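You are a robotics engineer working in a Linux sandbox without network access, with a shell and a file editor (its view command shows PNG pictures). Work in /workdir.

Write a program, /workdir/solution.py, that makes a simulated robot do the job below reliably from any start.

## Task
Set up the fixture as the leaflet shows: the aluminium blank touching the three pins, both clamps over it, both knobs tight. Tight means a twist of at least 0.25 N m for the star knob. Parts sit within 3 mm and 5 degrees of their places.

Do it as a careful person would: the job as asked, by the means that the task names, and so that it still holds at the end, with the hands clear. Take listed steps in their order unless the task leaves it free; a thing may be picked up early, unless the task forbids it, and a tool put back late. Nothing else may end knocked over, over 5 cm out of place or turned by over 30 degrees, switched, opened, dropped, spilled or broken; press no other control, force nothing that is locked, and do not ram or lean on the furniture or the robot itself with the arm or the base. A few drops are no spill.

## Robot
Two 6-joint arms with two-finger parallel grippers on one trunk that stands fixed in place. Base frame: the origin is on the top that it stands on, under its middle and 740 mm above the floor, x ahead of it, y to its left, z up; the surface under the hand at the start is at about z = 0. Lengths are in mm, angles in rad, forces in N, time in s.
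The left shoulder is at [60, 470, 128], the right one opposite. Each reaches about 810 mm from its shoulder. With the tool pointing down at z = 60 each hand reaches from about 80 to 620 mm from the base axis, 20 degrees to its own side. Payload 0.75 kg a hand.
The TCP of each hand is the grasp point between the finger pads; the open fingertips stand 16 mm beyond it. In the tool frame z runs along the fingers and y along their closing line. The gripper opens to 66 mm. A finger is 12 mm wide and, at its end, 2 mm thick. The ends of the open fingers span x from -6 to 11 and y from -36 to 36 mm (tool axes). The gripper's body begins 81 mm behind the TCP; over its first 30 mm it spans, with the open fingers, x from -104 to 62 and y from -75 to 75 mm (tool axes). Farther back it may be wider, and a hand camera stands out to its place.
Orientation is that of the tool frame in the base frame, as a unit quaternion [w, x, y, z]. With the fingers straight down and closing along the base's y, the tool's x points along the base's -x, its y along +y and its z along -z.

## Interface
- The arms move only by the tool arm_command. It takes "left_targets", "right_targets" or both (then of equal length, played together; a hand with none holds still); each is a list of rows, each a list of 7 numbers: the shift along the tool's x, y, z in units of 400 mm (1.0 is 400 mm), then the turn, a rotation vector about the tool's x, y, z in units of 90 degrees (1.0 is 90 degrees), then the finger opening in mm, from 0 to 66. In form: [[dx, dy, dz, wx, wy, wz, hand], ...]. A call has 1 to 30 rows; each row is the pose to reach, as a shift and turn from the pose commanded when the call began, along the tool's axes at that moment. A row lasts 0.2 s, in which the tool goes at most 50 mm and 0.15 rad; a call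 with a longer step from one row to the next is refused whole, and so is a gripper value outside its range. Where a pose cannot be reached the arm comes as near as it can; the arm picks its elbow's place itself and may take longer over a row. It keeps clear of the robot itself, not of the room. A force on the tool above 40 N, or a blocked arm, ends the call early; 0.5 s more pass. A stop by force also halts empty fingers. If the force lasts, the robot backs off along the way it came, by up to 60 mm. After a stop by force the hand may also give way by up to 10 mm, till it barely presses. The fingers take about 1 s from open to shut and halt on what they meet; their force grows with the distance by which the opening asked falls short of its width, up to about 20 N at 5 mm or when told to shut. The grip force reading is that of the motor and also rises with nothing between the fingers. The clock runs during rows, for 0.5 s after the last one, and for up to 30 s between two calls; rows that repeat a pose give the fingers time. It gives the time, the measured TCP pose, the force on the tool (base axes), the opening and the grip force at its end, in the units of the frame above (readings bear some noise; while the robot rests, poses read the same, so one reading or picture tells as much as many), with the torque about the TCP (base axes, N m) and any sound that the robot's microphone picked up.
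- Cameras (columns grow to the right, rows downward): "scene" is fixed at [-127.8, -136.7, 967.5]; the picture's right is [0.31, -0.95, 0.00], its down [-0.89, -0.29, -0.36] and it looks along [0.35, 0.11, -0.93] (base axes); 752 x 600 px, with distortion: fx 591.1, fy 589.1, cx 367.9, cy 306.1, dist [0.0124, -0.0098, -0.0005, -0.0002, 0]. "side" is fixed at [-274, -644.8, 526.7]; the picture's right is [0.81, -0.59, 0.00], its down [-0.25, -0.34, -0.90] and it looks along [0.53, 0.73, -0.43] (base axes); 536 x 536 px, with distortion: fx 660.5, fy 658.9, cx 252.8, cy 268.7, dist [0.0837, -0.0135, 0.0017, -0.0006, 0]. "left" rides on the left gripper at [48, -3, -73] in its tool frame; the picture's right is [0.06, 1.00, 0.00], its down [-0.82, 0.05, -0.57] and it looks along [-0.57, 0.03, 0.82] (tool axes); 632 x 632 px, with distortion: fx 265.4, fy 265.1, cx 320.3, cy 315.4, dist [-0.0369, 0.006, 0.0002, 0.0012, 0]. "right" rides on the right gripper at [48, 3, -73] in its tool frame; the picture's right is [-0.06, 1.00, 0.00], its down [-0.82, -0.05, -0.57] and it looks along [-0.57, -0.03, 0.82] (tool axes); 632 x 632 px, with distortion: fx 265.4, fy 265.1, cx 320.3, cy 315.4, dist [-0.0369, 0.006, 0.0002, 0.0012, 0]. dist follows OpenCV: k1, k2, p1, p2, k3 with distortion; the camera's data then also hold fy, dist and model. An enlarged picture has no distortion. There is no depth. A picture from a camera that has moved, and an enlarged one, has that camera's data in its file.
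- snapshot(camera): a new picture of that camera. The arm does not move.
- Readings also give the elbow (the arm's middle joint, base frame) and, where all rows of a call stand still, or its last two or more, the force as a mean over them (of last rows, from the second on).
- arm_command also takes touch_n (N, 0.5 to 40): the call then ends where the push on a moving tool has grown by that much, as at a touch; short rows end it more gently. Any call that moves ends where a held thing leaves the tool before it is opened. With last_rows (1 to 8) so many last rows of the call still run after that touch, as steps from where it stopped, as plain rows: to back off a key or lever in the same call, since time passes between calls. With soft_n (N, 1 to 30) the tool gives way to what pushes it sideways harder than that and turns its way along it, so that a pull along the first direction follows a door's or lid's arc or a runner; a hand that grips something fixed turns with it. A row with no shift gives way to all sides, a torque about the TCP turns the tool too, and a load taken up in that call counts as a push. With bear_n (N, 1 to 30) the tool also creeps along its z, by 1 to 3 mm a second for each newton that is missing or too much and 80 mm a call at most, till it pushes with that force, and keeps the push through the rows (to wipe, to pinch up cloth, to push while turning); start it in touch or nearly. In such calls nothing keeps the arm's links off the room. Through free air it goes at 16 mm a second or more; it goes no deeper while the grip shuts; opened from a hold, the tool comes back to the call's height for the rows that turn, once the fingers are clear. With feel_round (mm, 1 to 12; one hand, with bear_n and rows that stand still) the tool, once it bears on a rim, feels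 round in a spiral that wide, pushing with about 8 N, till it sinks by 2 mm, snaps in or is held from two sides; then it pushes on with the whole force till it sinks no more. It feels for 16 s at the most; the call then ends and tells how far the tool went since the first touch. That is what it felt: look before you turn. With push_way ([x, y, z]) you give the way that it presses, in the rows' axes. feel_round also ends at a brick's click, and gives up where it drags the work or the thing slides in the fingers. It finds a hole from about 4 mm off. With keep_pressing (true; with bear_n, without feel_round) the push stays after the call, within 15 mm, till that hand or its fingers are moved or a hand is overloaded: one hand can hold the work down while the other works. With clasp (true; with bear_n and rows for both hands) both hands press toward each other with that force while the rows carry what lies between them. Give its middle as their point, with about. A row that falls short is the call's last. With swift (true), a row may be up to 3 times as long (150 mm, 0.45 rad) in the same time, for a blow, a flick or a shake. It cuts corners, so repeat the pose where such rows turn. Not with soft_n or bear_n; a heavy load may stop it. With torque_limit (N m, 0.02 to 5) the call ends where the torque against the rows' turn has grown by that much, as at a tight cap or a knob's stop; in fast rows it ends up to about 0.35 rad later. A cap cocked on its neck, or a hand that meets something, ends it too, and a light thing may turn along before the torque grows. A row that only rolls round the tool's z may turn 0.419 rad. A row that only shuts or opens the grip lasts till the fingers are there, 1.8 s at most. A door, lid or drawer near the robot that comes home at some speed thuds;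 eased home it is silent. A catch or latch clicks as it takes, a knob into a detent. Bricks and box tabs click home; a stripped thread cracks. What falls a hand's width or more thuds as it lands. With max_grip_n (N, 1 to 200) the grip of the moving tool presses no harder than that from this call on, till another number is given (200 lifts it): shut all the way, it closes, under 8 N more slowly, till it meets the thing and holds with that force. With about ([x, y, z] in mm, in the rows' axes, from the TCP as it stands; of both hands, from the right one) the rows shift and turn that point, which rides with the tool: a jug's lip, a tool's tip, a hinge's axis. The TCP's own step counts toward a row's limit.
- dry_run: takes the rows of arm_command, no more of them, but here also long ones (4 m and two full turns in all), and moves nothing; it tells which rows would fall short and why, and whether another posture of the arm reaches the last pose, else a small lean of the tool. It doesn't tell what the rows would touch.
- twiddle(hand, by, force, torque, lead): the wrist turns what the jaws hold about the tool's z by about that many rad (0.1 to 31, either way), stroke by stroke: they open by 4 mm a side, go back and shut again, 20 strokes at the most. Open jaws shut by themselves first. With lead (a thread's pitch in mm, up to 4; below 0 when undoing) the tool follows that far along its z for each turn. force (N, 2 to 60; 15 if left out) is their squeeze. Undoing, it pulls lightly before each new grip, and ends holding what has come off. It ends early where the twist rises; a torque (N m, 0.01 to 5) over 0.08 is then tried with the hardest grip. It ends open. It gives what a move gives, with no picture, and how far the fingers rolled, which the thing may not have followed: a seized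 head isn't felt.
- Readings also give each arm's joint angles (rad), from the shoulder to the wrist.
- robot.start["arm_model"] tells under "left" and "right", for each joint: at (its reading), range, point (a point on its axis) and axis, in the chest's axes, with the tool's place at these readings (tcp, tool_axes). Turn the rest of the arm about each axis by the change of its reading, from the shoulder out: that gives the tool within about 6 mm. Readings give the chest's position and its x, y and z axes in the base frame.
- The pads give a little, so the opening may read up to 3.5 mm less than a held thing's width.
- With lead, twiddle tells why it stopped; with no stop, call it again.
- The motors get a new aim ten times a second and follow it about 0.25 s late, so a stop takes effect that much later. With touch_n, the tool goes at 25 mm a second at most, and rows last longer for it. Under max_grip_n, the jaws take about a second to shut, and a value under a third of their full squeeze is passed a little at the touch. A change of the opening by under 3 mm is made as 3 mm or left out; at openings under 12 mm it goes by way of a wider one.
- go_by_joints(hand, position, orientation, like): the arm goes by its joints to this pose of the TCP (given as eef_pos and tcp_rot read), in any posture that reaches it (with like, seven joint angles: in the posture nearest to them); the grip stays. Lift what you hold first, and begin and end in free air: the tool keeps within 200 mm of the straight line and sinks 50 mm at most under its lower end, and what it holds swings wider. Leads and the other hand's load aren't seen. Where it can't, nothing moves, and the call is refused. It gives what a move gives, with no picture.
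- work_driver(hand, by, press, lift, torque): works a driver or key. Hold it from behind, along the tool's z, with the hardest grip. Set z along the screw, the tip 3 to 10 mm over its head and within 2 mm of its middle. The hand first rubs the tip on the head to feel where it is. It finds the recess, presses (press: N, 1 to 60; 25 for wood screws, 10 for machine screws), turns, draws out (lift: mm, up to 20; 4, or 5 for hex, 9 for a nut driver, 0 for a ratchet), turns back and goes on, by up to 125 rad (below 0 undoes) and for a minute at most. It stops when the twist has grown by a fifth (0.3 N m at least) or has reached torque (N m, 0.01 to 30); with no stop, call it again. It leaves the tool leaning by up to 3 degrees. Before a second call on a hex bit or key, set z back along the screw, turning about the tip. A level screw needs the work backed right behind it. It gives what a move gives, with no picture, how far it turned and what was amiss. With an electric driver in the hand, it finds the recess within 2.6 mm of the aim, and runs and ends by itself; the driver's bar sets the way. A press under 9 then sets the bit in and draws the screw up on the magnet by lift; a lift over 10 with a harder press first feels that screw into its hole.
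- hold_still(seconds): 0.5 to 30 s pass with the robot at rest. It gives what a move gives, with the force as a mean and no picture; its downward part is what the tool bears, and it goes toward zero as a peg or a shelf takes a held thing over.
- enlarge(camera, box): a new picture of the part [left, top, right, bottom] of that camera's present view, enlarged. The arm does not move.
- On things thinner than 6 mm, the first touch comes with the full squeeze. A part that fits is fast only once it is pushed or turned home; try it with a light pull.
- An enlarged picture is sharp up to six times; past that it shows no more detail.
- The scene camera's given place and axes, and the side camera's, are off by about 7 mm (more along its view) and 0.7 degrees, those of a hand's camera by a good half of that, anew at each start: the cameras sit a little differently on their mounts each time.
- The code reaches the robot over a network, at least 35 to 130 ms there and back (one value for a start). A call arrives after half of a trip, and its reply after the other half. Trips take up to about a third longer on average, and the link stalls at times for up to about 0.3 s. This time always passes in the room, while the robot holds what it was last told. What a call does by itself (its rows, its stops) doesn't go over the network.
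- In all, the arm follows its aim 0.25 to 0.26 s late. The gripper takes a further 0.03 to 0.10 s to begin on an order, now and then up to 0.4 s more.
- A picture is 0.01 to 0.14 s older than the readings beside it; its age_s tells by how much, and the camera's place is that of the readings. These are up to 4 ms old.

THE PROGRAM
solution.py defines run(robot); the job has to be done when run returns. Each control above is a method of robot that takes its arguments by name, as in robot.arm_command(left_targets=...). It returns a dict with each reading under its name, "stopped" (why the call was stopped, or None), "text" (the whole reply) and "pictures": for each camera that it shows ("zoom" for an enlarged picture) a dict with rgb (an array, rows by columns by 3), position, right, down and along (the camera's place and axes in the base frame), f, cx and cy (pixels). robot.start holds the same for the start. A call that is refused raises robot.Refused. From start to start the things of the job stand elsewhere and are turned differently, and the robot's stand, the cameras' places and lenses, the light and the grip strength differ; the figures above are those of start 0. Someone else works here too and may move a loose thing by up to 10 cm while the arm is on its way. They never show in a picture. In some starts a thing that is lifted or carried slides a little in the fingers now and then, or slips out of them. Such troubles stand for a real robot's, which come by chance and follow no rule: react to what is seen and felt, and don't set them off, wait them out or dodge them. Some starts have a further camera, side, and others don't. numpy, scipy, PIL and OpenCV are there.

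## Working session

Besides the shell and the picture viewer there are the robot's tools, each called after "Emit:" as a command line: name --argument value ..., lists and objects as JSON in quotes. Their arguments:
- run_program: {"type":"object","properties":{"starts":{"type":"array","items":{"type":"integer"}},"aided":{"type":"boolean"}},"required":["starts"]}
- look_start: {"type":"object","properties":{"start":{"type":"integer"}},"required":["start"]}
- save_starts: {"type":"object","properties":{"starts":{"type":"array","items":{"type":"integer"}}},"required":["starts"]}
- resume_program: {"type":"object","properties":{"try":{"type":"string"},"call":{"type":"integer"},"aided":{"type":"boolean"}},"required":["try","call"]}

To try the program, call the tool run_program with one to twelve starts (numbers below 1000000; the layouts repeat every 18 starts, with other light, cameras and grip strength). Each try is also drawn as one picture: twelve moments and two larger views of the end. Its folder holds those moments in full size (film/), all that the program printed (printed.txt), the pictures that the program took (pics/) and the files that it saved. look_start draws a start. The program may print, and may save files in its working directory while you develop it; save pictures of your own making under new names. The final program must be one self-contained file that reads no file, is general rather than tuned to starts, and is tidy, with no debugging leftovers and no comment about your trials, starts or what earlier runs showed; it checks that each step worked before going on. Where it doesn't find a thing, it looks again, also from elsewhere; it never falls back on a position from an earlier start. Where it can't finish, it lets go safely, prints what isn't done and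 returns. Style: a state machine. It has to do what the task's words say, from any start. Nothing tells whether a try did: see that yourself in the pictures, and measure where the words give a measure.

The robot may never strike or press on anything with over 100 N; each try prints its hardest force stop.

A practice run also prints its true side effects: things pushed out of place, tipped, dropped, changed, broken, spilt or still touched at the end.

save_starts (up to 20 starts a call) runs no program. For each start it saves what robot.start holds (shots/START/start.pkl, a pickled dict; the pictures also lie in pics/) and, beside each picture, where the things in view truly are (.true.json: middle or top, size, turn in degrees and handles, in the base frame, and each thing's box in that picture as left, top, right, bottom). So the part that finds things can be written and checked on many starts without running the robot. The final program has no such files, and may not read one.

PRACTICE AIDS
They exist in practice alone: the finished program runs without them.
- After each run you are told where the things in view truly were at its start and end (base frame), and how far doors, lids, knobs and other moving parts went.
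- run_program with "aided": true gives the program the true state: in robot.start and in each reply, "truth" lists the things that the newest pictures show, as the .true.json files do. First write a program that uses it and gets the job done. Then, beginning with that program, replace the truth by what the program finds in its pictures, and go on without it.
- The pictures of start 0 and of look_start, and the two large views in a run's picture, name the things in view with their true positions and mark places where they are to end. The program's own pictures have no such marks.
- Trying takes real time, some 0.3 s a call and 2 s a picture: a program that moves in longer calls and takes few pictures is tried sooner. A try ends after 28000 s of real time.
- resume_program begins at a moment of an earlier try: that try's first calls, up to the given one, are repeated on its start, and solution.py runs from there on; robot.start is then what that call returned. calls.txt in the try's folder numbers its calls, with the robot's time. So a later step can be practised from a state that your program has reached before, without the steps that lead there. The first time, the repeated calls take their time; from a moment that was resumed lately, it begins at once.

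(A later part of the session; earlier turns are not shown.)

```bash
cd /workdir && cat src/70_job.py
```

```text
# ---------------------------------------------------------------- the state machine

SURVEYS = ([(300, 170, 280), (430, 250, 280), (150, 250, 280)],
           [(370, 350, 240), (390, 90, 240), (270, 90, 240), (170, 150, 240), (230, 320, 240)])
PLAIN = 0.62                                        # the score of a part that is seen well from close by
TIGHT = 0.36                                        # N m, with a margin over what is asked
MOST_TROUBLES, MOST_GRASPS, MOST_SURVEYS = 14, 18, 4        # for each step


class State(enum.Enum):
    SURVEY = "look the table over"
    CALIBRATE = "calibrate the arms on the plate"
    NEXT = "turn to the next step"
    LOCATE = "take a close look at a part"
    GRASP = "pick the part up"
    RELAY = "put it down where it is easier to take"
    SEAT = "put it in its place"
    VERIFY = "see whether it sits well"
    TIGHTEN = "screw the knob down"
    RECOVER = "get back to a safe state"
    CHECK = "look the whole fixture over"
    GIVE_UP = "let go"
    DONE = "done"


class Job:
    """Each state is a method of its name that returns the next state, or raises Trouble."""

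    def __init__(self, robot):
        self.robot, self.arms = robot, [Arm(robot, side) for side in ("left", "right")]
        self.rig, self.terrain = Rig(self.arms), Terrain(self.arms)
        self.planner = Planner(self.arms, self.rig, self.terrain)
        self.arm, self.step, self.calibrated = self.arms[0], None, []
        self.done = {}                              # the finished steps, with their parts' poses on the plate
        self.shots, self.hints = [], {}             # the last survey, and where it suggests parts of each kind
        self.find = self.plan = None                # the part to take, and how
        self.held = None                            # its pose in the tool frame, while it is held
        self.left_at = None                         # its pose on the plate, once it has been let go there
        self.tight, self.shunned, self.trouble = False, [], None
        self.troubles = self.grasps = self.surveys = 0

    def run(self):
        state = State.SURVEY
        while state is not State.DONE:
            try:
                state = getattr(self, state.name.lower())()
            except (Trouble, self.robot.Refused) as trouble:
                self.trouble, self.troubles = trouble, self.troubles + 1
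                state = (State.DONE if state is State.GIVE_UP
                         else State.RECOVER if self.troubles <= MOST_TROUBLES else State.GIVE_UP)
        for step in STEPS:
            if step not in self.done:
                print(f"Not done: {step.name}" + (f" ({self.trouble})" if step is self.step else ""))

    # ------------------------------------------------------------ states

    def survey(self):
        if self.surveys == MOST_SURVEYS:
            self.trouble = Trouble("the plate or the part was not found")
            return State.GIVE_UP
        stops, self.surveys = SURVEYS[self.surveys % 2], self.surveys + 1
        self.shots, self.hints = [], {}
        for arm in sorted(self.arms, key=lambda arm: arm is not self.arm):
            self.arm = arm
            arm.grip(OPEN)
            for stop in [pose((x, arm.sign * y, z), down(0)) for x, y, z in stops] + [arm.parking]:
                self.travel(stop) if self.calibrated else arm.go(stop)
                self.shots.append(Shot(arm))
                if arm not in self.calibrated:
                    self.rig.see_fingers(arm, self.shots[-1].picture)
                self.sight_plate(self.shots[-1])
        if self.rig.plate is None:
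            return State.SURVEY
        self.map_survey()
        return State.CALIBRATE

    def calibrate(self):
        for arm in self.arms[::-1]:
            if arm not in self.calibrated:
                self.use(arm)
                sightings = [self.sight_plate(self.look_at(self.rig.plate[:3, 3], distance, roll))
                             for distance, roll in ((140, 0), (100, 1.4), (100, -1.4))]
                if sum(sighting is not None for sighting in sightings) < 2:
                    return State.SURVEY
                self.calibrated.append(arm)
                self.map_survey()
        return State.NEXT

    def next(self):
        step = next((step for step in STEPS if step not in self.done), None)
        if step is not self.step:
            self.step, self.left_at, self.tight, self.shunned = step, None, False, []
            self.troubles = self.grasps = self.surveys = 0
        return State.CHECK if step is None else State.LOCATE

    def locate(self):
        kind, hints = self.step.kind, self.hints_of(self.step.kind)
        if not hints:
            return State.SURVEY
        place = hints.pop(0)
        self.use(min(self.arms, key=lambda arm: stretch(arm, place[:2]) + (arm is not self.arm)))
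        self.arm.grip(OPEN)
        shot = self.look_at(place, 115, np.clip(self.arm.q[5], -1.5, 1.5))
        finds = self.loose_parts(shot, kind, place, 170)
        plain = [find for find in finds if find.score > PLAIN]
        if not plain:
            hints[:0] = [find.place for find in finds[:1] if find.score > 0.45 and length(find.place - place) > 30]
            return State.LOCATE
        self.find = min(plain, key=lambda find: length(find.place - place))
        hints[:] = [hint for hint in hints if length(hint - self.find.place) > 40]
        self.terrain.see(shot.view(), self.fixture() + [(kind.body, self.find.pose)], self.find.place)
        return State.GRASP

    def grasp(self):
        kind, self.grasps = self.step.kind, self.grasps + 1
        if self.grasps > MOST_GRASPS:
            return State.GIVE_UP
        self.terrain.build(self.fixture())
        self.plan = plan = self.planner.grasp(self.step, self.find, self.shunned)
        if plan is None:
            raise Trouble("there is no way to take the part to its place")
        arm, grip = plan.arm, plan.grip
        self.use(arm)
        arm.grip(plan.opening)
        self.shunned.append(plan)
        for _ in range(3):
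            self.travel(self.hover(plan.goal, carry(plan.part, kind.body.corners)))
            finds = self.loose_parts(Shot(arm), kind, self.find.place, 45)
            if not finds or finds[0].score < PLAIN - 0.1:
                raise Trouble("the part is not where it was")
            self.find, before = finds[0], plan.goal
            plan.follow(self.find, self.planner.floor(self.find.place))
            change = step_between(before, plan.goal)
            if length(change[3:]) > 15 * DEG or length(change[:3]) > 25 or abs(change[2]) > 8:
                self.shunned.remove(plan)
                return State.GRASP
            if length(change[:2]) < 4:
                break
        above = up(plan.goal, (arm.tool - plan.goal)[2, 3])
        arm.settle(above, within=1.2)
        if arm.press(up(plan.goal, 1), lag=5) > 3:
            raise Trouble("the fingers came down on something")
        arm.settle(plan.goal, within=0.9)
        arm.grip(0)
        if not grip.fits(arm.width):
            raise Trouble("the fingers did not close on the part")
        self.held = inverse(arm.tool) @ plan.part
        arm.go(up(arm.tool, 40), pace=CAREFUL)
        self.sight_load(Shot(arm))
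        self.shunned.remove(plan)
        self.find = None
        return State.SEAT if plan.direct else State.RELAY

    def relay(self):
        arm, plan, kind = self.arm, self.plan, self.step.kind
        for _ in range(4):
            place = self.planner.put_down(arm, self.step, plan.grip, self.held, plan.stances, plan.receiver)
            if place is None:
                raise Trouble("there is no room to put the part down")
            self.travel(up(place @ inverse(self.held), 45))
            shot = Shot(arm)
            self.sight_load(shot)
            middle = carry(place, kind.middle)
            self.terrain.see(shot.view([(kind.body, shot.tool @ self.held)], 3), self.fixture(), middle)
            self.terrain.build(self.fixture())
            goal = place @ inverse(self.held)
            if (self.terrain.space[cells(middle)] > kind.radius
                    and self.planner.effort(arm, up(goal, 3), plan.grip.release) < math.inf):
                break
        arm.settle(up(goal, 10), within=0.8)
        arm.press(up(goal, -8), lag=4)
        self.let_go()
        self.hints_of(kind).insert(0, middle)
        return State.LOCATE

    def seat(self):
        arm, step = self.arm, self.step
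        seats = self.planner.seats(arm, step, self.plan.grip, self.held)
        seat = next((seat for _, seat in seats[:4] if arm.reaches(self.rig.plate @ seat @ inverse(self.held))), None)
        if seat is None:
            return State.RELAY
        near = shifted(seat, [3, -3, 0]) if step.kind is BLANK else seat
        over_studs = STUD_HEIGHT + 12 - carry(seat, step.kind.body.corners)[:, 2].min()
        self.travel(up(self.rig.plate @ near @ inverse(self.held), max(over_studs, step.entry + 14)))
        goal, tip = self.sight_seat(near)
        if length((goal - arm.tool)[:2, 3]) > 12:
            return State.SEAT
        arm.settle(up(goal, step.entry + 8), tip, 1.0)
        for aside in (0, 0, X, -X, Y, -Y):
            goal, tip = self.sight_seat(near)
            goal = shifted(goal, aside)
            arm.settle(up(goal, step.entry + 3), tip)
            depth = -0.5 if step.kind is BLANK else 3
            if arm.press(up(goal, step.entry - 5), tip) < 2 and arm.press(up(goal, -depth), tip) < depth + 3:
                break
            arm.ease()
            arm.go(up(arm.tool, (goal - arm.tool)[2, 3] + step.entry + 7), pace=SLOW)
        else:
            raise Trouble("the part does not go into its place")
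        if step.kind is BLANK:
            self.slide_home(shifted(goal, self.rig.plate[:3, :3] @ (seat - near)[:3, 3]))
        self.left_at = seat
        self.let_go()
        return State.VERIFY

    def verify(self):
        step, seat = self.step, self.left_at
        seen = self.sight_seated(Shot(self.arm), step, seat)
        if seen is None:
            seen = self.sight_seated(self.look_at(carry(self.rig.plate, seat[:3, 3]), 100, 0), step, seat)
        if seen is not None and step.kind is KNOB:
            self.left_at = level(*seat[:2, 3], np.clip(seen[2, 3], CLAMP_HEIGHT, THREAD_START), yaw_of(seen))
            if not self.tight:
                return State.TIGHTEN
            if seen[2, 3] > CLAMP_HEIGHT + 4.5:
                self.tight = False
                raise Trouble("the knob is stiff but not down")
        if seen is not None and (step.kind is KNOB or step.sits_well(seat, seen)):
            self.done[step] = seat
            self.terrain.build(self.fixture())
            return State.NEXT
        self.left_at, self.tight = None, False
        self.hints_of(step.kind).insert(0, carry(self.rig.plate, seat[:3, 3]))
        if seen is None:
            raise Trouble("the part is not in its place")
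        self.find = Find(step.kind, "upright", self.rig.plate @ seen, PROPPED, 1.0)
        return State.GRASP

    def tighten(self):
        arm, sixth = self.arm, math.pi / 3
        low, high = self.planner.free_rolls(arm, self.screwing_pose(self.rig.plate))
        if high - low < 1.5 * sixth:
            raise Trouble("there is no room to turn the knob")
        arm.grip(SCREWING.opening)
        friction, turned, stiff = 0.1, 0.0, False
        while not self.tight:
            if turned > 65:
                raise Trouble("the knob turns without getting tight")
            back = int(arm.q[5] > high - 0.9) if stiff else math.floor((arm.q[5] - low) / sixth)
            self.take_knob(-back * sixth)
            start = arm.q[5]
            if stiff:
                self.tight, stiff = self.wrench(friction, min(high, start + 0.9)), False
            else:
                try:
                    arm.roll(high - start, torque_limit=0.3)
                    friction = float(np.clip(arm.twist, 0.08, 0.2))
                except Stopped:
                    stiff = True
            angle = arm.q[5] - start
            drop = min(angle / (2 * math.pi) * THREAD_LEAD, self.left_at[2, 3] - CLAMP_HEIGHT)
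            self.left_at, turned = self.left_at @ level(0, 0, -drop, -angle), turned + max(angle, 2)
            arm.grip(SCREWING.opening)
        self.left_at[2, 3] = CLAMP_HEIGHT
        arm.go(up(arm.tool, 45), pace=CAREFUL)
        return State.VERIFY

    def recover(self):
        arm = self.arm
        if self.held is not None and self.plan.grip.fits(arm.width):
            arm.go(up(arm.tool, 30), pace=CAREFUL)
            return State.RELAY
        if self.held is not None or self.find is not None:
            place = arm.tool[:3, 3] * [1, 1, 0] if self.held is not None else self.find.place
            self.hints_of(self.step.kind).insert(0, place)
        self.held = self.find = None
        arm.grip(min(max(arm.width + 12, arm.opening), OPEN))
        arm.go(self.planner.raised(arm, arm.tool, 100), pace=CAREFUL)
        if len(self.calibrated) < len(self.arms):
            return State.SURVEY
        return State.NEXT if self.left_at is None else State.VERIFY

    def check(self):
        doubts = list(STEPS)
        for roll in (0, 1.5, -1.5):
            shot = self.look_at(self.rig.plate[:3, 3], 120, roll)
            doubts = [step for step in doubts if (seen := self.sight_seated(shot, step, self.done[step])) is None
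                      or not step.sits_well(self.done[step], seen, 3.0)]
            if not doubts:
                break
        for step in doubts:
            print(f"In doubt: {step.name}")
        self.travel(self.arm.parking)
        return State.DONE

    def give_up(self):
        arm = self.arm
        if self.held is not None:
            arm.press(up(arm.tool, -arm.tool[2, 3]), lag=4)
            self.let_go()
        arm.grip(OPEN)
        self.travel(arm.parking)
        return State.DONE

    # ------------------------------------------------------------ moves

    def use(self, arm):
        """Makes this the working arm, and parks the other."""
        if arm is not self.arm:
            self.travel(self.arm.parking)
            self.arm = arm

    def travel(self, goal):
        arm, loaded = self.arm, self.held is not None
        load = carry(self.held, self.step.kind.body.frame(6)) if loaded else np.zeros((0, 3))
        for _ in range(3):
            miss = step_between(arm.tool, goal)
            if length(miss[:3]) < 6 and length(miss[3:]) < 3 * DEG:
                return
            arm.go(*self.planner.route(arm, goal, load), pace=25.0 if loaded else FAST)
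        if length((goal - arm.tool)[:3, 3]) > 20:
            raise Trouble("the arm does not get there")

    def hover(self, goal, corners):
        """The goal, raised till the fingertips clear the part with these corners and any clutter."""
        return up(goal, max(corners[:, 2].max(), CLUTTER_HEIGHT) + 13 - lowest(goal, self.arm.opening))

    def let_go(self):
        arm, self.held = self.arm, None
        arm.ease()
        arm.grip(self.plan.grip.release)
        arm.go(up(arm.tool, 50), pace=CAREFUL)

    def slide_home(self, home):
        """Slides the blank against the two pins and then against the third, and leans on them lightly."""
        self.arm.ease()
        for x, y in ((3, 0), (0, 1), (-2, 2), (-2, 2), (-2, 2), (-1, 1)):
            self.arm.go(shifted(home, self.rig.plate[:3, :3] @ [x, y, 0.5]), pace=SLOW)

    def screwing_pose(self, plate):
        """The tool's pose on the knob, with the roll that is nearest to its present one."""
        poses = [plate @ self.left_at @ spin @ inverse(SCREWING.held) for spin in KNOB.spins]
        return min(poses, key=lambda T: abs(self.arm.chain.backward(T)[0][5] - self.arm.q[5]))

    def take_knob(self, roll):
        """Rolls the open hand by that much, centres it on the knob and shuts it."""
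        arm = self.arm
        if roll:
            arm.roll(roll)
        plate = self.sight_plate(Shot(arm), [(KNOB.body, self.rig.plate @ self.left_at)])
        goal = self.screwing_pose(self.rig.plate if plate is None else plate)
        if (arm.tool - goal)[2, 3] > 10:
            arm.settle(up(goal, 20), within=1.2)
        arm.settle(goal, within=0.9)
        arm.grip(0)
        if not SCREWING.fits(arm.width):
            raise Trouble("the fingers did not close on the knob's flats")

    def wrench(self, friction, limit):
        """Turns the knob on in short steps, till it is tight or pries the fingers apart. Tells if it is tight."""
        arm, width, most = self.arm, self.arm.width, 0.0
        while arm.q[5] < limit and most < TIGHT and arm.width < width + 1.2:
            arm.roll(0.07)
            most = max(most, arm.twist - friction)
        return most > 0.8 * TIGHT

    # ------------------------------------------------------------ looks

    def fixture(self, plate=None, without=None):
        """The solids of the plate and of what is on it."""
        plate = self.rig.plate if plate is None else plate
        return [(PLATE.body, plate), (STUD_RODS, plate)] + [
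            (step.kind.body, plate @ seat) for step, seat in self.done.items() if step is not without]

    def map_survey(self):
        self.terrain.clutter[:] = True
        for shot in self.shots:
            self.terrain.see(shot.view(), self.fixture())
        self.terrain.build(self.fixture())

    def look_at(self, place, distance, roll):
        goal = self.planner.viewpoint(self.arm, place, distance, roll)
        if goal is None:
            raise Trouble("there is nowhere to look from")
        self.travel(goal)
        return Shot(self.arm)

    def loose_parts(self, shot, kind, near=None, within=math.inf):
        """The parts of that kind in the shot, other than those in place and those in the leaflets' pictures."""
        view = shot.view(self.fixture()[0 if kind is KNOB else 2:], 2.0)
        finds = find_parts(view, kind, self.planner.floor, near, within)
        return [find for find in finds if self.terrain.height(find.place) < 70]

    def hints_of(self, kind):
        """The places that are still to be tried for such a part, the likeliest first."""
        if kind not in self.hints:
            self.hints[kind] = []
            finds = [find for shot in self.shots for find in self.loose_parts(shot, kind)]
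            for find in sorted(finds, key=lambda find: -find.score):
                if find.score > 0.4 and all(length(find.place - hint) > 35 for hint in self.hints[kind]):
                    self.hints[kind].append(find.place)
        return self.hints[kind]

    def sight_plate(self, shot, covers=()):
        """Where the shot, which has to be the newest, shows the plate; None if it does not."""
        def fitted(guess):
            view = shot.view([*covers, *self.fixture(guess)[1:]])
            return fit(view, PLATE, guess, spread(5, 5, 2, 2), (5, 3, 1.5, 0.8, 0.5))

        sightings = [fitted(self.rig.plate)] if shot.arm in self.calibrated else []
        if not sightings or sightings[0].score < 0.7:
            guess = find_plate(shot.view(covers))
            sightings += [] if guess is None else [fitted(guess)]
        seen = max(sightings, key=lambda sighting: sighting.score, default=None)
        if seen is None or seen.score < 0.6 or seen.count < 80:
            return None
        from_tool = inverse(shot.tool) @ seen.pose
        self.rig.see_plate(shot.arm, seen)
        return shot.tool @ from_tool

    def sight_load(self, shot):
        """Finds how the part lies in the fingers, where it may have slid."""
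        kind, view = self.step.kind, shot.view()
        if not self.plan.grip.fits(shot.width):
            raise Trouble("the part has slipped out")
        view.camera = shot.arm.mount
        pivot, sigma = carry(inverse(self.held), PINCH), np.r_[3, 1, 3, np.array([1.5, 3, 1.5]) * DEG]
        seen = fit(view, kind, self.held, sigma, pivot=pivot)
        if seen.score < 0.65:
            starts = [pose(PINCH + [x, 0, z], turn(Y * lean * DEG)) @ pose(-PINCH) @ self.held
                      for x, z, lean in itertools.product((-5, 0, 5), (0, 5), (-20, 0, 20))]
            other = max((fit(view, kind, T, sigma, pivot=pivot) for T in starts), key=Sighting.matched)
            seen = other if other.matched() > 1.25 * seen.matched() and other.score > 0.6 else seen
        if seen.score < 0.35:
            raise Trouble("the part is not seen in the fingers")
        self.held = seen.pose

    def sight_seat(self, seat):
        """The tool pose that takes the held part to the seat, and the part's tip in the tool frame."""
        shot = Shot(self.arm)
        self.sight_load(shot)
        plate = self.sight_plate(shot, [(self.step.kind.body, shot.tool @ self.held)])
        goal = (self.rig.plate if plate is None else plate) @ seat @ inverse(self.held)
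        return goal, carry(self.held, self.step.tip)

    def sight_seated(self, shot, step, seat):
        """The pose on the plate of the part that should be at the seat; None if it is not seen there."""
        kind = step.kind
        plate = self.sight_plate(shot, [(kind.body, self.rig.plate @ seat)])
        plate = self.rig.plate if plate is None else plate
        higher = [(solid, T) for solid, T in self.fixture(plate, step)[2:]
                  if carry(T, solid.corners)[:, 2].max() > carry(plate @ seat, kind.body.corners)[:, 2].max() + 2]
        view = shot.view(higher)
        if kind is KNOB:
            starts = [plate @ level(*seat[:2, 3], z, yaw_of(seat) + yaw * DEG)
                      for z in (CLAMP_HEIGHT, THREAD_START) for yaw in (0, 20, 40)]
            seen = max((fit(view, kind, T, spread(0.5, 3, 1, 8), pivot=kind.middle) for T in starts),
                       key=Sighting.matched)
            there = coloured_share(view, kind, seen.pose, is_red) < 0.15
        else:
            seen = fit(view, kind, plate @ seat, spread(3, 3, 1, 4), (5, 3, 1.5, 0.8, 0.5), pivot=kind.middle)
            there = coloured_share(view, kind, seen.pose, kind.shade) > 0.5 and seen.score > 0.3
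        return inverse(plate) @ seen.pose if there else None


def run(robot):
    Job(robot).run()
```

Emit:
run_program --starts '[7,3,6,14,16,5,2,8]'

```text
start 7: the program ran to its end; ended at 148 s after 81 calls; force stops 0; side effects: none; picture: runs/019_start7/film.png
truly, at the start (base frame, mm): fixture plate middle [363.0, 76.0, 32.0], turned 170.0 degrees; locating pin middle [190.0, 315.0, 19.0], turned -108.0 degrees; locating pin middle [433.0, 224.0, 19.0], turned -82.0 degrees; locating pin middle [421.0, 274.0, 19.0], turned 108.0 degrees; aluminium blank middle [338.0, 290.0, 10.0], turned -63.0 degrees; strap clamp middle [135.0, 129.0, 7.0], turned 174.0 degrees; strap clamp middle [346.0, -176.0, 12.0], turned -89.0 degrees; star knob middle [323.0, -211.0, 11.0], turned -179.0 degrees; star knob middle [369.0, -267.0, 11.0], turned -158.0 degrees; clamp rest middle [362.0, -109.0, 14.0], turned -75.0 degrees; pin rack middle [248.0, 260.0, 9.0], turned -90.0 degrees; fixture leaflet middle [623.0, -2.0, 133.0], turned -92.0 degrees; brass thumb nut middle [328.0, 480.0, 8.0], turned -90.0 degrees; flanged bush middle [248.0, 480.0, 11.0], turned -90.0 degrees
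truly, at the end (base frame, mm): fixture plate middle [364.0, 75.0, 32.0], turned 169.0 degrees; locating pin middle [190.0, 315.0, 19.0], turned -108.0 degrees; locating pin middle [433.0, 224.0, 19.0], turned -82.0 degrees; locating pin middle [421.0, 274.0, 19.0], turned 108.0 degrees; aluminium blank middle [338.0, 290.0, 10.0], turned -63.0 degrees; strap clamp middle [135.0, 129.0, 7.0], turned 174.0 degrees; strap clamp middle [346.0, -176.0, 12.0], turned -89.0 degrees; star knob middle [323.0, -211.0, 11.0], turned -179.0 degrees; star knob middle [369.0, -267.0, 11.0], turned -158.0 degrees
Not done: pin in A2
Not done: pin in A4
Not done: pin in B1
Not done: blank against the pins
Not done: clamp on D3
Not done: clamp on B6
Not done: knob tight on D3
Not done: knob tight on B6

start 3: the program ran to its end; ended at 87 s after 72 calls; force stops 0; side effects: none; picture: runs/019_start3/film.png
truly, at the start (base frame, mm): fixture plate middle [243.0, -62.0, 32.0], turned -174.0 degrees; locating pin middle [297.0, 112.0, 19.0], turned -20.0 degrees; locating pin middle [192.0, 145.0, 19.0], turned -39.0 degrees; locating pin middle [309.0, 54.0, 19.0], turned -157.0 degrees; aluminium blank middle [397.0, 159.0, 10.0], turned 77.0 degrees; strap clamp middle [361.0, -275.0, 7.0], turned 68.0 degrees; strap clamp middle [154.0, -223.0, 12.0], turned 77.0 degrees; star knob middle [432.0, -95.0, 11.0], turned 104.0 degrees; star knob middle [441.0, -211.0, 11.0], turned -84.0 degrees; pin rack middle [248.0, 160.0, 9.0], turned -90.0 degrees; clamp rest middle [201.0, -233.0, 14.0], turned -116.0 degrees; fixture leaflet middle [591.0, -137.0, 133.0], turned -86.0 degrees; brass thumb nut middle [328.0, 380.0, 8.0], turned -90.0 degrees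; flanged bush middle [248.0, 380.0, 11.0], turned -90.0 degrees; brass thumb nut middle [338.0, 445.0, 8.0], turned -90.0 degrees; steel roller middle [268.0, 461.0, 20.0], turned -90.0 degrees
truly, at the end (base frame, mm): fixture plate middle [243.0, -62.0, 32.0], turned -174.0 degrees; locating pin middle [297.0, 112.0, 19.0], turned -20.0 degrees; locating pin middle [192.0, 145.0, 19.0], turned -39.0 degrees; locating pin middle [309.0, 54.0, 19.0], turned -157.0 degrees; aluminium blank middle [397.0, 159.0, 10.0], turned 77.0 degrees; strap clamp middle [361.0, -275.0, 7.0], turned 68.0 degrees; strap clamp middle [154.0, -223.0, 12.0], turned 77.0 degrees; star knob middle [432.0, -95.0, 11.0], turned 104.0 degrees; star knob middle [441.0, -211.0, 11.0], turned -84.0 degrees; steel roller middle [268.0, 461.0, 20.0], turned -90.0 degrees; flanged bush middle [248.0, 380.0, 11.0], turned -90.0 degrees; steel roller middle [228.0, 461.0, 20.0], turned -90.0 degrees; brass thumb nut middle [328.0, 380.0, 8.0], turned -90.0 degrees; steel roller middle [268.0, 497.0, 20.0], turned -90.0 degrees; brass thumb nut middle [338.0, 445.0, 8.0], turned -90.0 degrees; steel roller middle [228.0, 497.0, 20.0], turned -90.0 degrees
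Not done: pin in A2
Not done: pin in A4
Not done: pin in B1
Not done: blank against the pins
Not done: clamp on D3
Not done: clamp on B6
Not done: knob tight on D3
Not done: knob tight on B6

start 6: the program ran to its end; ended at 91 s after 67 calls; force stops 0; side effects: none; picture: runs/019_start6/film.png
truly, at the start (base frame, mm): fixture plate middle [288.0, 50.0, 32.0], turned -90.0 degrees; locating pin middle [306.0, 363.0, 19.0], turned -41.0 degrees; locating pin middle [127.0, 125.0, 19.0], turned 119.0 degrees; locating pin middle [134.0, -57.0, 19.0], turned 60.0 degrees; aluminium blank middle [468.0, 321.0, 10.0], turned -8.0 degrees; strap clamp middle [415.0, 10.0, 7.0], turned 123.0 degrees; strap clamp middle [418.0, -195.0, 7.0], turned -3.0 degrees; star knob middle [334.0, 198.0, 11.0], turned 177.0 degrees; star knob middle [423.0, -106.0, 11.0], turned 5.0 degrees; clamp rest middle [275.0, -145.0, 14.0], turned -90.0 degrees; pin rack middle [248.0, 260.0, 9.0], turned -90.0 degrees; fixture leaflet middle [598.0, 20.0, 133.0], turned -90.0 degrees; brass thumb nut middle [328.0, 480.0, 8.0], turned -90.0 degrees; flanged bush middle [248.0, 480.0, 11.0], turned -90.0 degrees; brass thumb nut middle [338.0, 545.0, 8.0], turned -90.0 degrees; steel roller middle [268.0, 561.0, 20.0], turned -90.0 degrees
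truly, at the end (base frame, mm): fixture plate middle [288.0, 50.0, 32.0], turned -90.0 degrees; locating pin middle [306.0, 363.0, 19.0], turned -41.0 degrees; locating pin middle [127.0, 125.0, 19.0], turned 119.0 degrees; locating pin middle [134.0, -57.0, 19.0], turned 60.0 degrees; aluminium blank middle [468.0, 321.0, 10.0], turned -8.0 degrees; strap clamp middle [415.0, 10.0, 7.0], turned 123.0 degrees; strap clamp middle [418.0, -195.0, 7.0], turned -3.0 degrees; star knob middle [334.0, 198.0, 11.0], turned 177.0 degrees; star knob middle [423.0, -106.0, 11.0], turned 5.0 degrees; fixture leaflet middle [598.0, 20.0, 133.0], turned -90.0 degrees; clamp rest middle [275.0, -145.0, 14.0], turned -90.0 degrees; pin rack middle [248.0, 260.0, 9.0], turned -90.0 degrees
Not done: pin in A2
Not done: pin in A4
Not done: pin in B1
Not done: blank against the pins
Not done: clamp on D3
Not done: clamp on B6
Not done: knob tight on D3
Not done: knob tight on B6

start 14: the program ran to its end; ended at 68 s after 68 calls; force stops 0; side effects: none; picture: runs/019_start14/film.png
truly, at the start (base frame, mm): fixture plate middle [207.0, -54.0, 32.0], turned 79.0 degrees; locating pin middle [185.0, 179.0, 19.0], turned -155.0 degrees; locating pin middle [76.0, -49.0, 19.0], turned -167.0 degrees; locating pin middle [466.0, 49.0, 19.0], turned -106.0 degrees; aluminium blank middle [104.0, 235.0, 10.0], turned 92.0 degrees; strap clamp middle [330.0, -350.0, 7.0], turned 170.0 degrees; strap clamp middle [416.0, -436.0, 7.0], turned -171.0 degrees; star knob middle [394.0, 17.0, 11.0], turned -18.0 degrees; star knob middle [466.0, -281.0, 11.0], turned 93.0 degrees; pin rack middle [248.0, 160.0, 9.0], turned -90.0 degrees; fixture leaflet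 middle [590.0, -4.0, 133.0], turned -91.0 degrees; clamp rest middle [363.0, -262.0, 14.0], turned -99.0 degrees; flanged bush middle [248.0, 380.0, 11.0], turned -90.0 degrees; brass thumb nut middle [328.0, 380.0, 8.0], turned -90.0 degrees
truly, at the end (base frame, mm): fixture plate middle [207.0, -54.0, 32.0], turned 79.0 degrees; locating pin middle [185.0, 179.0, 19.0], turned -155.0 degrees; locating pin middle [76.0, -49.0, 19.0], turned -167.0 degrees; locating pin middle [466.0, 49.0, 19.0], turned -106.0 degrees; aluminium blank middle [104.0, 235.0, 10.0], turned 92.0 degrees; strap clamp middle [330.0, -350.0, 7.0], turned 170.0 degrees; strap clamp middle [416.0, -436.0, 7.0], turned -171.0 degrees; star knob middle [394.0, 17.0, 11.0], turned -18.0 degrees; star knob middle [466.0, -281.0, 11.0], turned 93.0 degrees; clamp rest middle [363.0, -262.0, 14.0], turned -99.0 degrees; pin rack middle [248.0, 160.0, 9.0], turned -90.0 degrees; fixture leaflet middle [590.0, -4.0, 133.0], turned -91.0 degrees
Not done: pin in A2
Not done: pin in A4
Not done: pin in B1
Not done: blank against the pins
Not done: clamp on D3
Not done: clamp on B6
Not done: knob tight on D3
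Not done: knob tight on B6

start 16: the program ran to its end; ended at 108 s after 66 calls; force stops 0; side effects: none; picture: runs/019_start16/film.png
truly, at the start (base frame, mm): fixture plate middle [288.0, 100.0, 32.0], turned -90.0 degrees; locating pin middle [494.0, 397.0, 19.0], turned -98.0 degrees; locating pin middle [217.0, 426.0, 19.0], turned 108.0 degrees; locating pin middle [120.0, 137.0, 19.0], turned 12.0 degrees; aluminium blank middle [380.0, 337.0, 10.0], turned -177.0 degrees; strap clamp middle [426.0, 157.0, 7.0], turned -165.0 degrees; strap clamp middle [322.0, -100.0, 15.0], turned -47.0 degrees; star knob middle [402.0, 5.0, 11.0], turned -174.0 degrees; star knob middle [130.0, -7.0, 11.0], turned -159.0 degrees; clamp rest middle [332.0, -121.0, 14.0], turned -112.0 degrees; brass thumb nut middle [328.0, 530.0, 8.0], turned -90.0 degrees; flanged bush middle [248.0, 530.0, 11.0], turned -90.0 degrees; pin rack middle [248.0, 310.0, 9.0], turned -90.0 degrees; fixture leaflet middle [569.0, 30.0, 133.0], turned -89.0 degrees; brass thumb nut middle [338.0, 595.0, 8.0], turned -90.0 degrees; steel roller middle [268.0, 611.0, 20.0], turned -90.0 degrees
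truly, at the end (base frame, mm): fixture plate middle [288.0, 100.0, 32.0], turned -90.0 degrees; locating pin middle [494.0, 397.0, 19.0], turned -98.0 degrees; locating pin middle [217.0, 426.0, 19.0], turned 108.0 degrees; locating pin middle [120.0, 137.0, 19.0], turned 12.0 degrees; aluminium blank middle [380.0, 337.0, 10.0], turned -177.0 degrees; strap clamp middle [426.0, 157.0, 7.0], turned -165.0 degrees; strap clamp middle [322.0, -100.0, 15.0], turned -47.0 degrees; star knob middle [402.0, 5.0, 11.0], turned -174.0 degrees; star knob middle [130.0, -7.0, 11.0], turned -159.0 degrees; flanged bush middle [248.0, 530.0, 11.0], turned -90.0 degrees; steel roller middle [228.0, 611.0, 20.0], turned -90.0 degrees; steel roller middle [268.0, 611.0, 20.0], turned -90.0 degrees; brass thumb nut middle [328.0, 530.0, 8.0], turned -90.0 degrees; steel roller middle [228.0, 647.0, 20.0], turned -90.0 degrees; steel roller middle [268.0, 647.0, 20.0], turned -90.0 degrees; brass thumb nut middle [338.0, 595.0, 8.0], turned -90.0 degrees
Not done: pin in A2
Not done: pin in A4
Not done: pin in B1
Not done: blank against the pins
Not done: clamp on D3
Not done: clamp on B6
Not done: knob tight on D3
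Not done: knob tight on B6

start 5: the program ran to its end; ended at 29 s after 38 calls; force stops 0; side effects: none; picture: runs/019_start5/film.png
truly, at the start (base frame, mm): fixture plate middle [223.0, -57.0, 32.0], turned -43.0 degrees; locating pin middle [250.0, 237.0, 19.0], turned -115.0 degrees; locating pin middle [259.0, 142.0, 19.0], turned 137.0 degrees; locating pin middle [279.0, 200.0, 19.0], turned 8.0 degrees; aluminium blank middle [365.0, 181.0, 10.0], turned -168.0 degrees; strap clamp middle [371.0, -401.0, 7.0], turned -2.0 degrees; strap clamp middle [149.0, -274.0, 11.0], turned -113.0 degrees; star knob middle [404.0, -187.0, 11.0], turned 103.0 degrees; star knob middle [357.0, -274.0, 11.0], turned 17.0 degrees; pin rack middle [198.0, 160.0, 9.0], turned -90.0 degrees; fixture leaflet middle [573.0, -18.0, 133.0], turned -93.0 degrees; clamp rest middle [225.0, -245.0, 14.0], turned -90.0 degrees; brass thumb nut middle [278.0, 380.0, 8.0], turned -90.0 degrees; flanged bush middle [198.0, 380.0, 11.0], turned -90.0 degrees; brass thumb nut middle [288.0, 445.0, 8.0], turned -90.0 degrees
truly, at the end (base frame, mm): fixture plate middle [223.0, -57.0, 32.0], turned -43.0 degrees; locating pin middle [250.0, 237.0, 19.0], turned -115.0 degrees; locating pin middle [259.0, 142.0, 19.0], turned 137.0 degrees; locating pin middle [279.0, 200.0, 19.0], turned 8.0 degrees; aluminium blank middle [365.0, 181.0, 10.0], turned -168.0 degrees; strap clamp middle [371.0, -401.0, 7.0], turned -2.0 degrees; strap clamp middle [149.0, -274.0, 11.0], turned -113.0 degrees; star knob middle [404.0, -187.0, 11.0], turned 103.0 degrees; star knob middle [357.0, -274.0, 11.0], turned 17.0 degrees; pin rack middle [198.0, 160.0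, 9.0], turned -90.0 degrees; fixture leaflet middle [573.0, -18.0, 133.0], turned -93.0 degrees; flanged bush middle [198.0, 380.0, 11.0], turned -90.0 degrees; clamp rest middle [225.0, -245.0, 14.0], turned -90.0 degrees; steel roller middle [218.0, 461.0, 20.0], turned -90.0 degrees; steel roller middle [178.0, 461.0, 20.0], turned -90.0 degrees
Not done: pin in A2
Not done: pin in A4
Not done: pin in B1
Not done: blank against the pins
Not done: clamp on D3
Not done: clamp on B6
Not done: knob tight on D3
Not done: knob tight on B6

start 2: the program ran to its end; ended at 79 s after 61 calls; force stops 0; side effects: none; picture: runs/019_start2/film.png
truly, at the start (base frame, mm): fixture plate middle [370.0, -39.0, 32.0], turned 104.0 degrees; locating pin middle [172.0, 156.0, 19.0], turned 101.0 degrees; locating pin middle [132.0, 25.0, 19.0], turned -175.0 degrees; locating pin middle [118.0, 244.0, 19.0], turned 41.0 degrees; aluminium blank middle [341.0, 185.0, 10.0], turned 76.0 degrees; strap clamp middle [122.0, -92.0, 7.0], turned -177.0 degrees; strap clamp middle [87.0, -173.0, 7.0], turned 68.0 degrees; star knob middle [221.0, -49.0, 11.0], turned -100.0 degrees; star knob middle [405.0, -383.0, 11.0], turned 38.0 degrees; pin rack middle [248.0, 160.0, 9.0], turned -90.0 degrees; clamp rest middle [275.0, -245.0, 14.0], turned -90.0 degrees; fixture leaflet middle [601.0, 31.0, 133.0], turned -96.0 degrees; flanged bush middle [248.0, 380.0, 11.0], turned -90.0 degrees; brass thumb nut middle [328.0, 380.0, 8.0], turned -90.0 degrees
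truly, at the end (base frame, mm): fixture plate middle [370.0, -39.0, 32.0], turned 104.0 degrees; locating pin middle [172.0, 156.0, 19.0], turned 101.0 degrees; locating pin middle [132.0, 25.0, 19.0], turned -175.0 degrees; locating pin middle [118.0, 244.0, 19.0], turned 41.0 degrees; aluminium blank middle [341.0, 185.0, 10.0], turned 76.0 degrees; strap clamp middle [122.0, -92.0, 7.0], turned -177.0 degrees; strap clamp middle [87.0, -173.0, 7.0], turned 68.0 degrees; star knob middle [221.0, -49.0, 11.0], turned -100.0 degrees; star knob middle [405.0, -383.0, 11.0], turned 38.0 degrees; brass thumb nut middle [328.0, 380.0, 8.0], turned -90.0 degrees; brass thumb nut middle [338.0, 445.0, 8.0], turned -90.0 degrees; brass thumb nut middle [338.0, 510.0, 8.0], turned -90.0 degrees; flanged bush middle [248.0, 380.0, 11.0], turned -90.0 degrees; steel roller middle [268.0, 461.0, 20.0], turned -90.0 degrees; steel roller middle [268.0, 497.0, 20.0], turned -90.0 degrees; pin rack middle [248.0, 160.0, 9.0], turned -90.0 degrees
Not done: pin in A2
Not done: pin in A4
Not done: pin in B1
Not done: blank against the pins
Not done: clamp on D3
Not done: clamp on B6
Not done: knob tight on D3
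Not done: knob tight on B6

start 8: the program ran to its end; ended at 88 s after 76 calls; force stops 0; side effects: none; picture: runs/019_start8/film.png
truly, at the start (base frame, mm): fixture plate middle [270.0, -11.0, 32.0], turned 175.0 degrees; locating pin middle [206.0, 341.0, 19.0], turned 174.0 degrees; locating pin middle [151.0, 254.0, 19.0], turned -67.0 degrees; locating pin middle [471.0, -29.0, 19.0], turned -86.0 degrees; aluminium blank middle [348.0, 218.0, 10.0], turned -55.0 degrees; strap clamp middle [513.0, -264.0, 7.0], turned -54.0 degrees; strap clamp middle [399.0, -211.0, 7.0], turned -21.0 degrees; star knob middle [343.0, -374.0, 11.0], turned 0.0 degrees; star knob middle [125.0, -139.0, 11.0], turned 93.0 degrees; clamp rest middle [275.0, -195.0, 14.0], turned -90.0 degrees; pin rack middle [248.0, 210.0, 9.0], turned -90.0 degrees; fixture leaflet middle [600.0, 89.0, 133.0], turned -88.0 degrees; brass thumb nut middle [328.0, 430.0, 8.0], turned -90.0 degrees; flanged bush middle [248.0, 430.0, 11.0], turned -90.0 degrees; brass thumb nut middle [338.0, 495.0, 8.0], turned -90.0 degrees; steel roller middle [268.0, 511.0, 20.0], turned -90.0 degrees
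truly, at the end (base frame, mm): fixture plate middle [270.0, -11.0, 32.0], turned 175.0 degrees; locating pin middle [206.0, 341.0, 19.0], turned 174.0 degrees; locating pin middle [151.0, 254.0, 19.0], turned -67.0 degrees; locating pin middle [471.0, -29.0, 19.0], turned -86.0 degrees; aluminium blank middle [348.0, 218.0, 10.0], turned -55.0 degrees; strap clamp middle [513.0, -264.0, 7.0], turned -54.0 degrees; strap clamp middle [399.0, -211.0, 7.0], turned -21.0 degrees; star knob middle [343.0, -374.0, 11.0], turned 0.0 degrees; star knob middle [125.0, -139.0, 11.0], turned 93.0 degrees; flanged bush middle [248.0, 430.0, 11.0], turned -90.0 degrees; pin rack middle [248.0, 210.0, 9.0], turned -90.0 degrees; brass thumb nut middle [328.0, 430.0, 8.0], turned -90.0 degrees; steel roller middle [228.0, 511.0, 20.0], turned -90.0 degrees; steel roller middle [268.0, 511.0, 20.0], turned -90.0 degrees; brass thumb nut middle [338.0, 495.0, 8.0], turned -90.0 degrees; steel roller middle [228.0, 547.0, 20.0], turned -90.0 degrees
Not done: pin in A2
Not done: pin in A4
Not done: pin in B1
Not done: blank against the pins
Not done: clamp on D3
Not done: clamp on B6
Not done: knob tight on D3
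Not done: knob tight on B6
```

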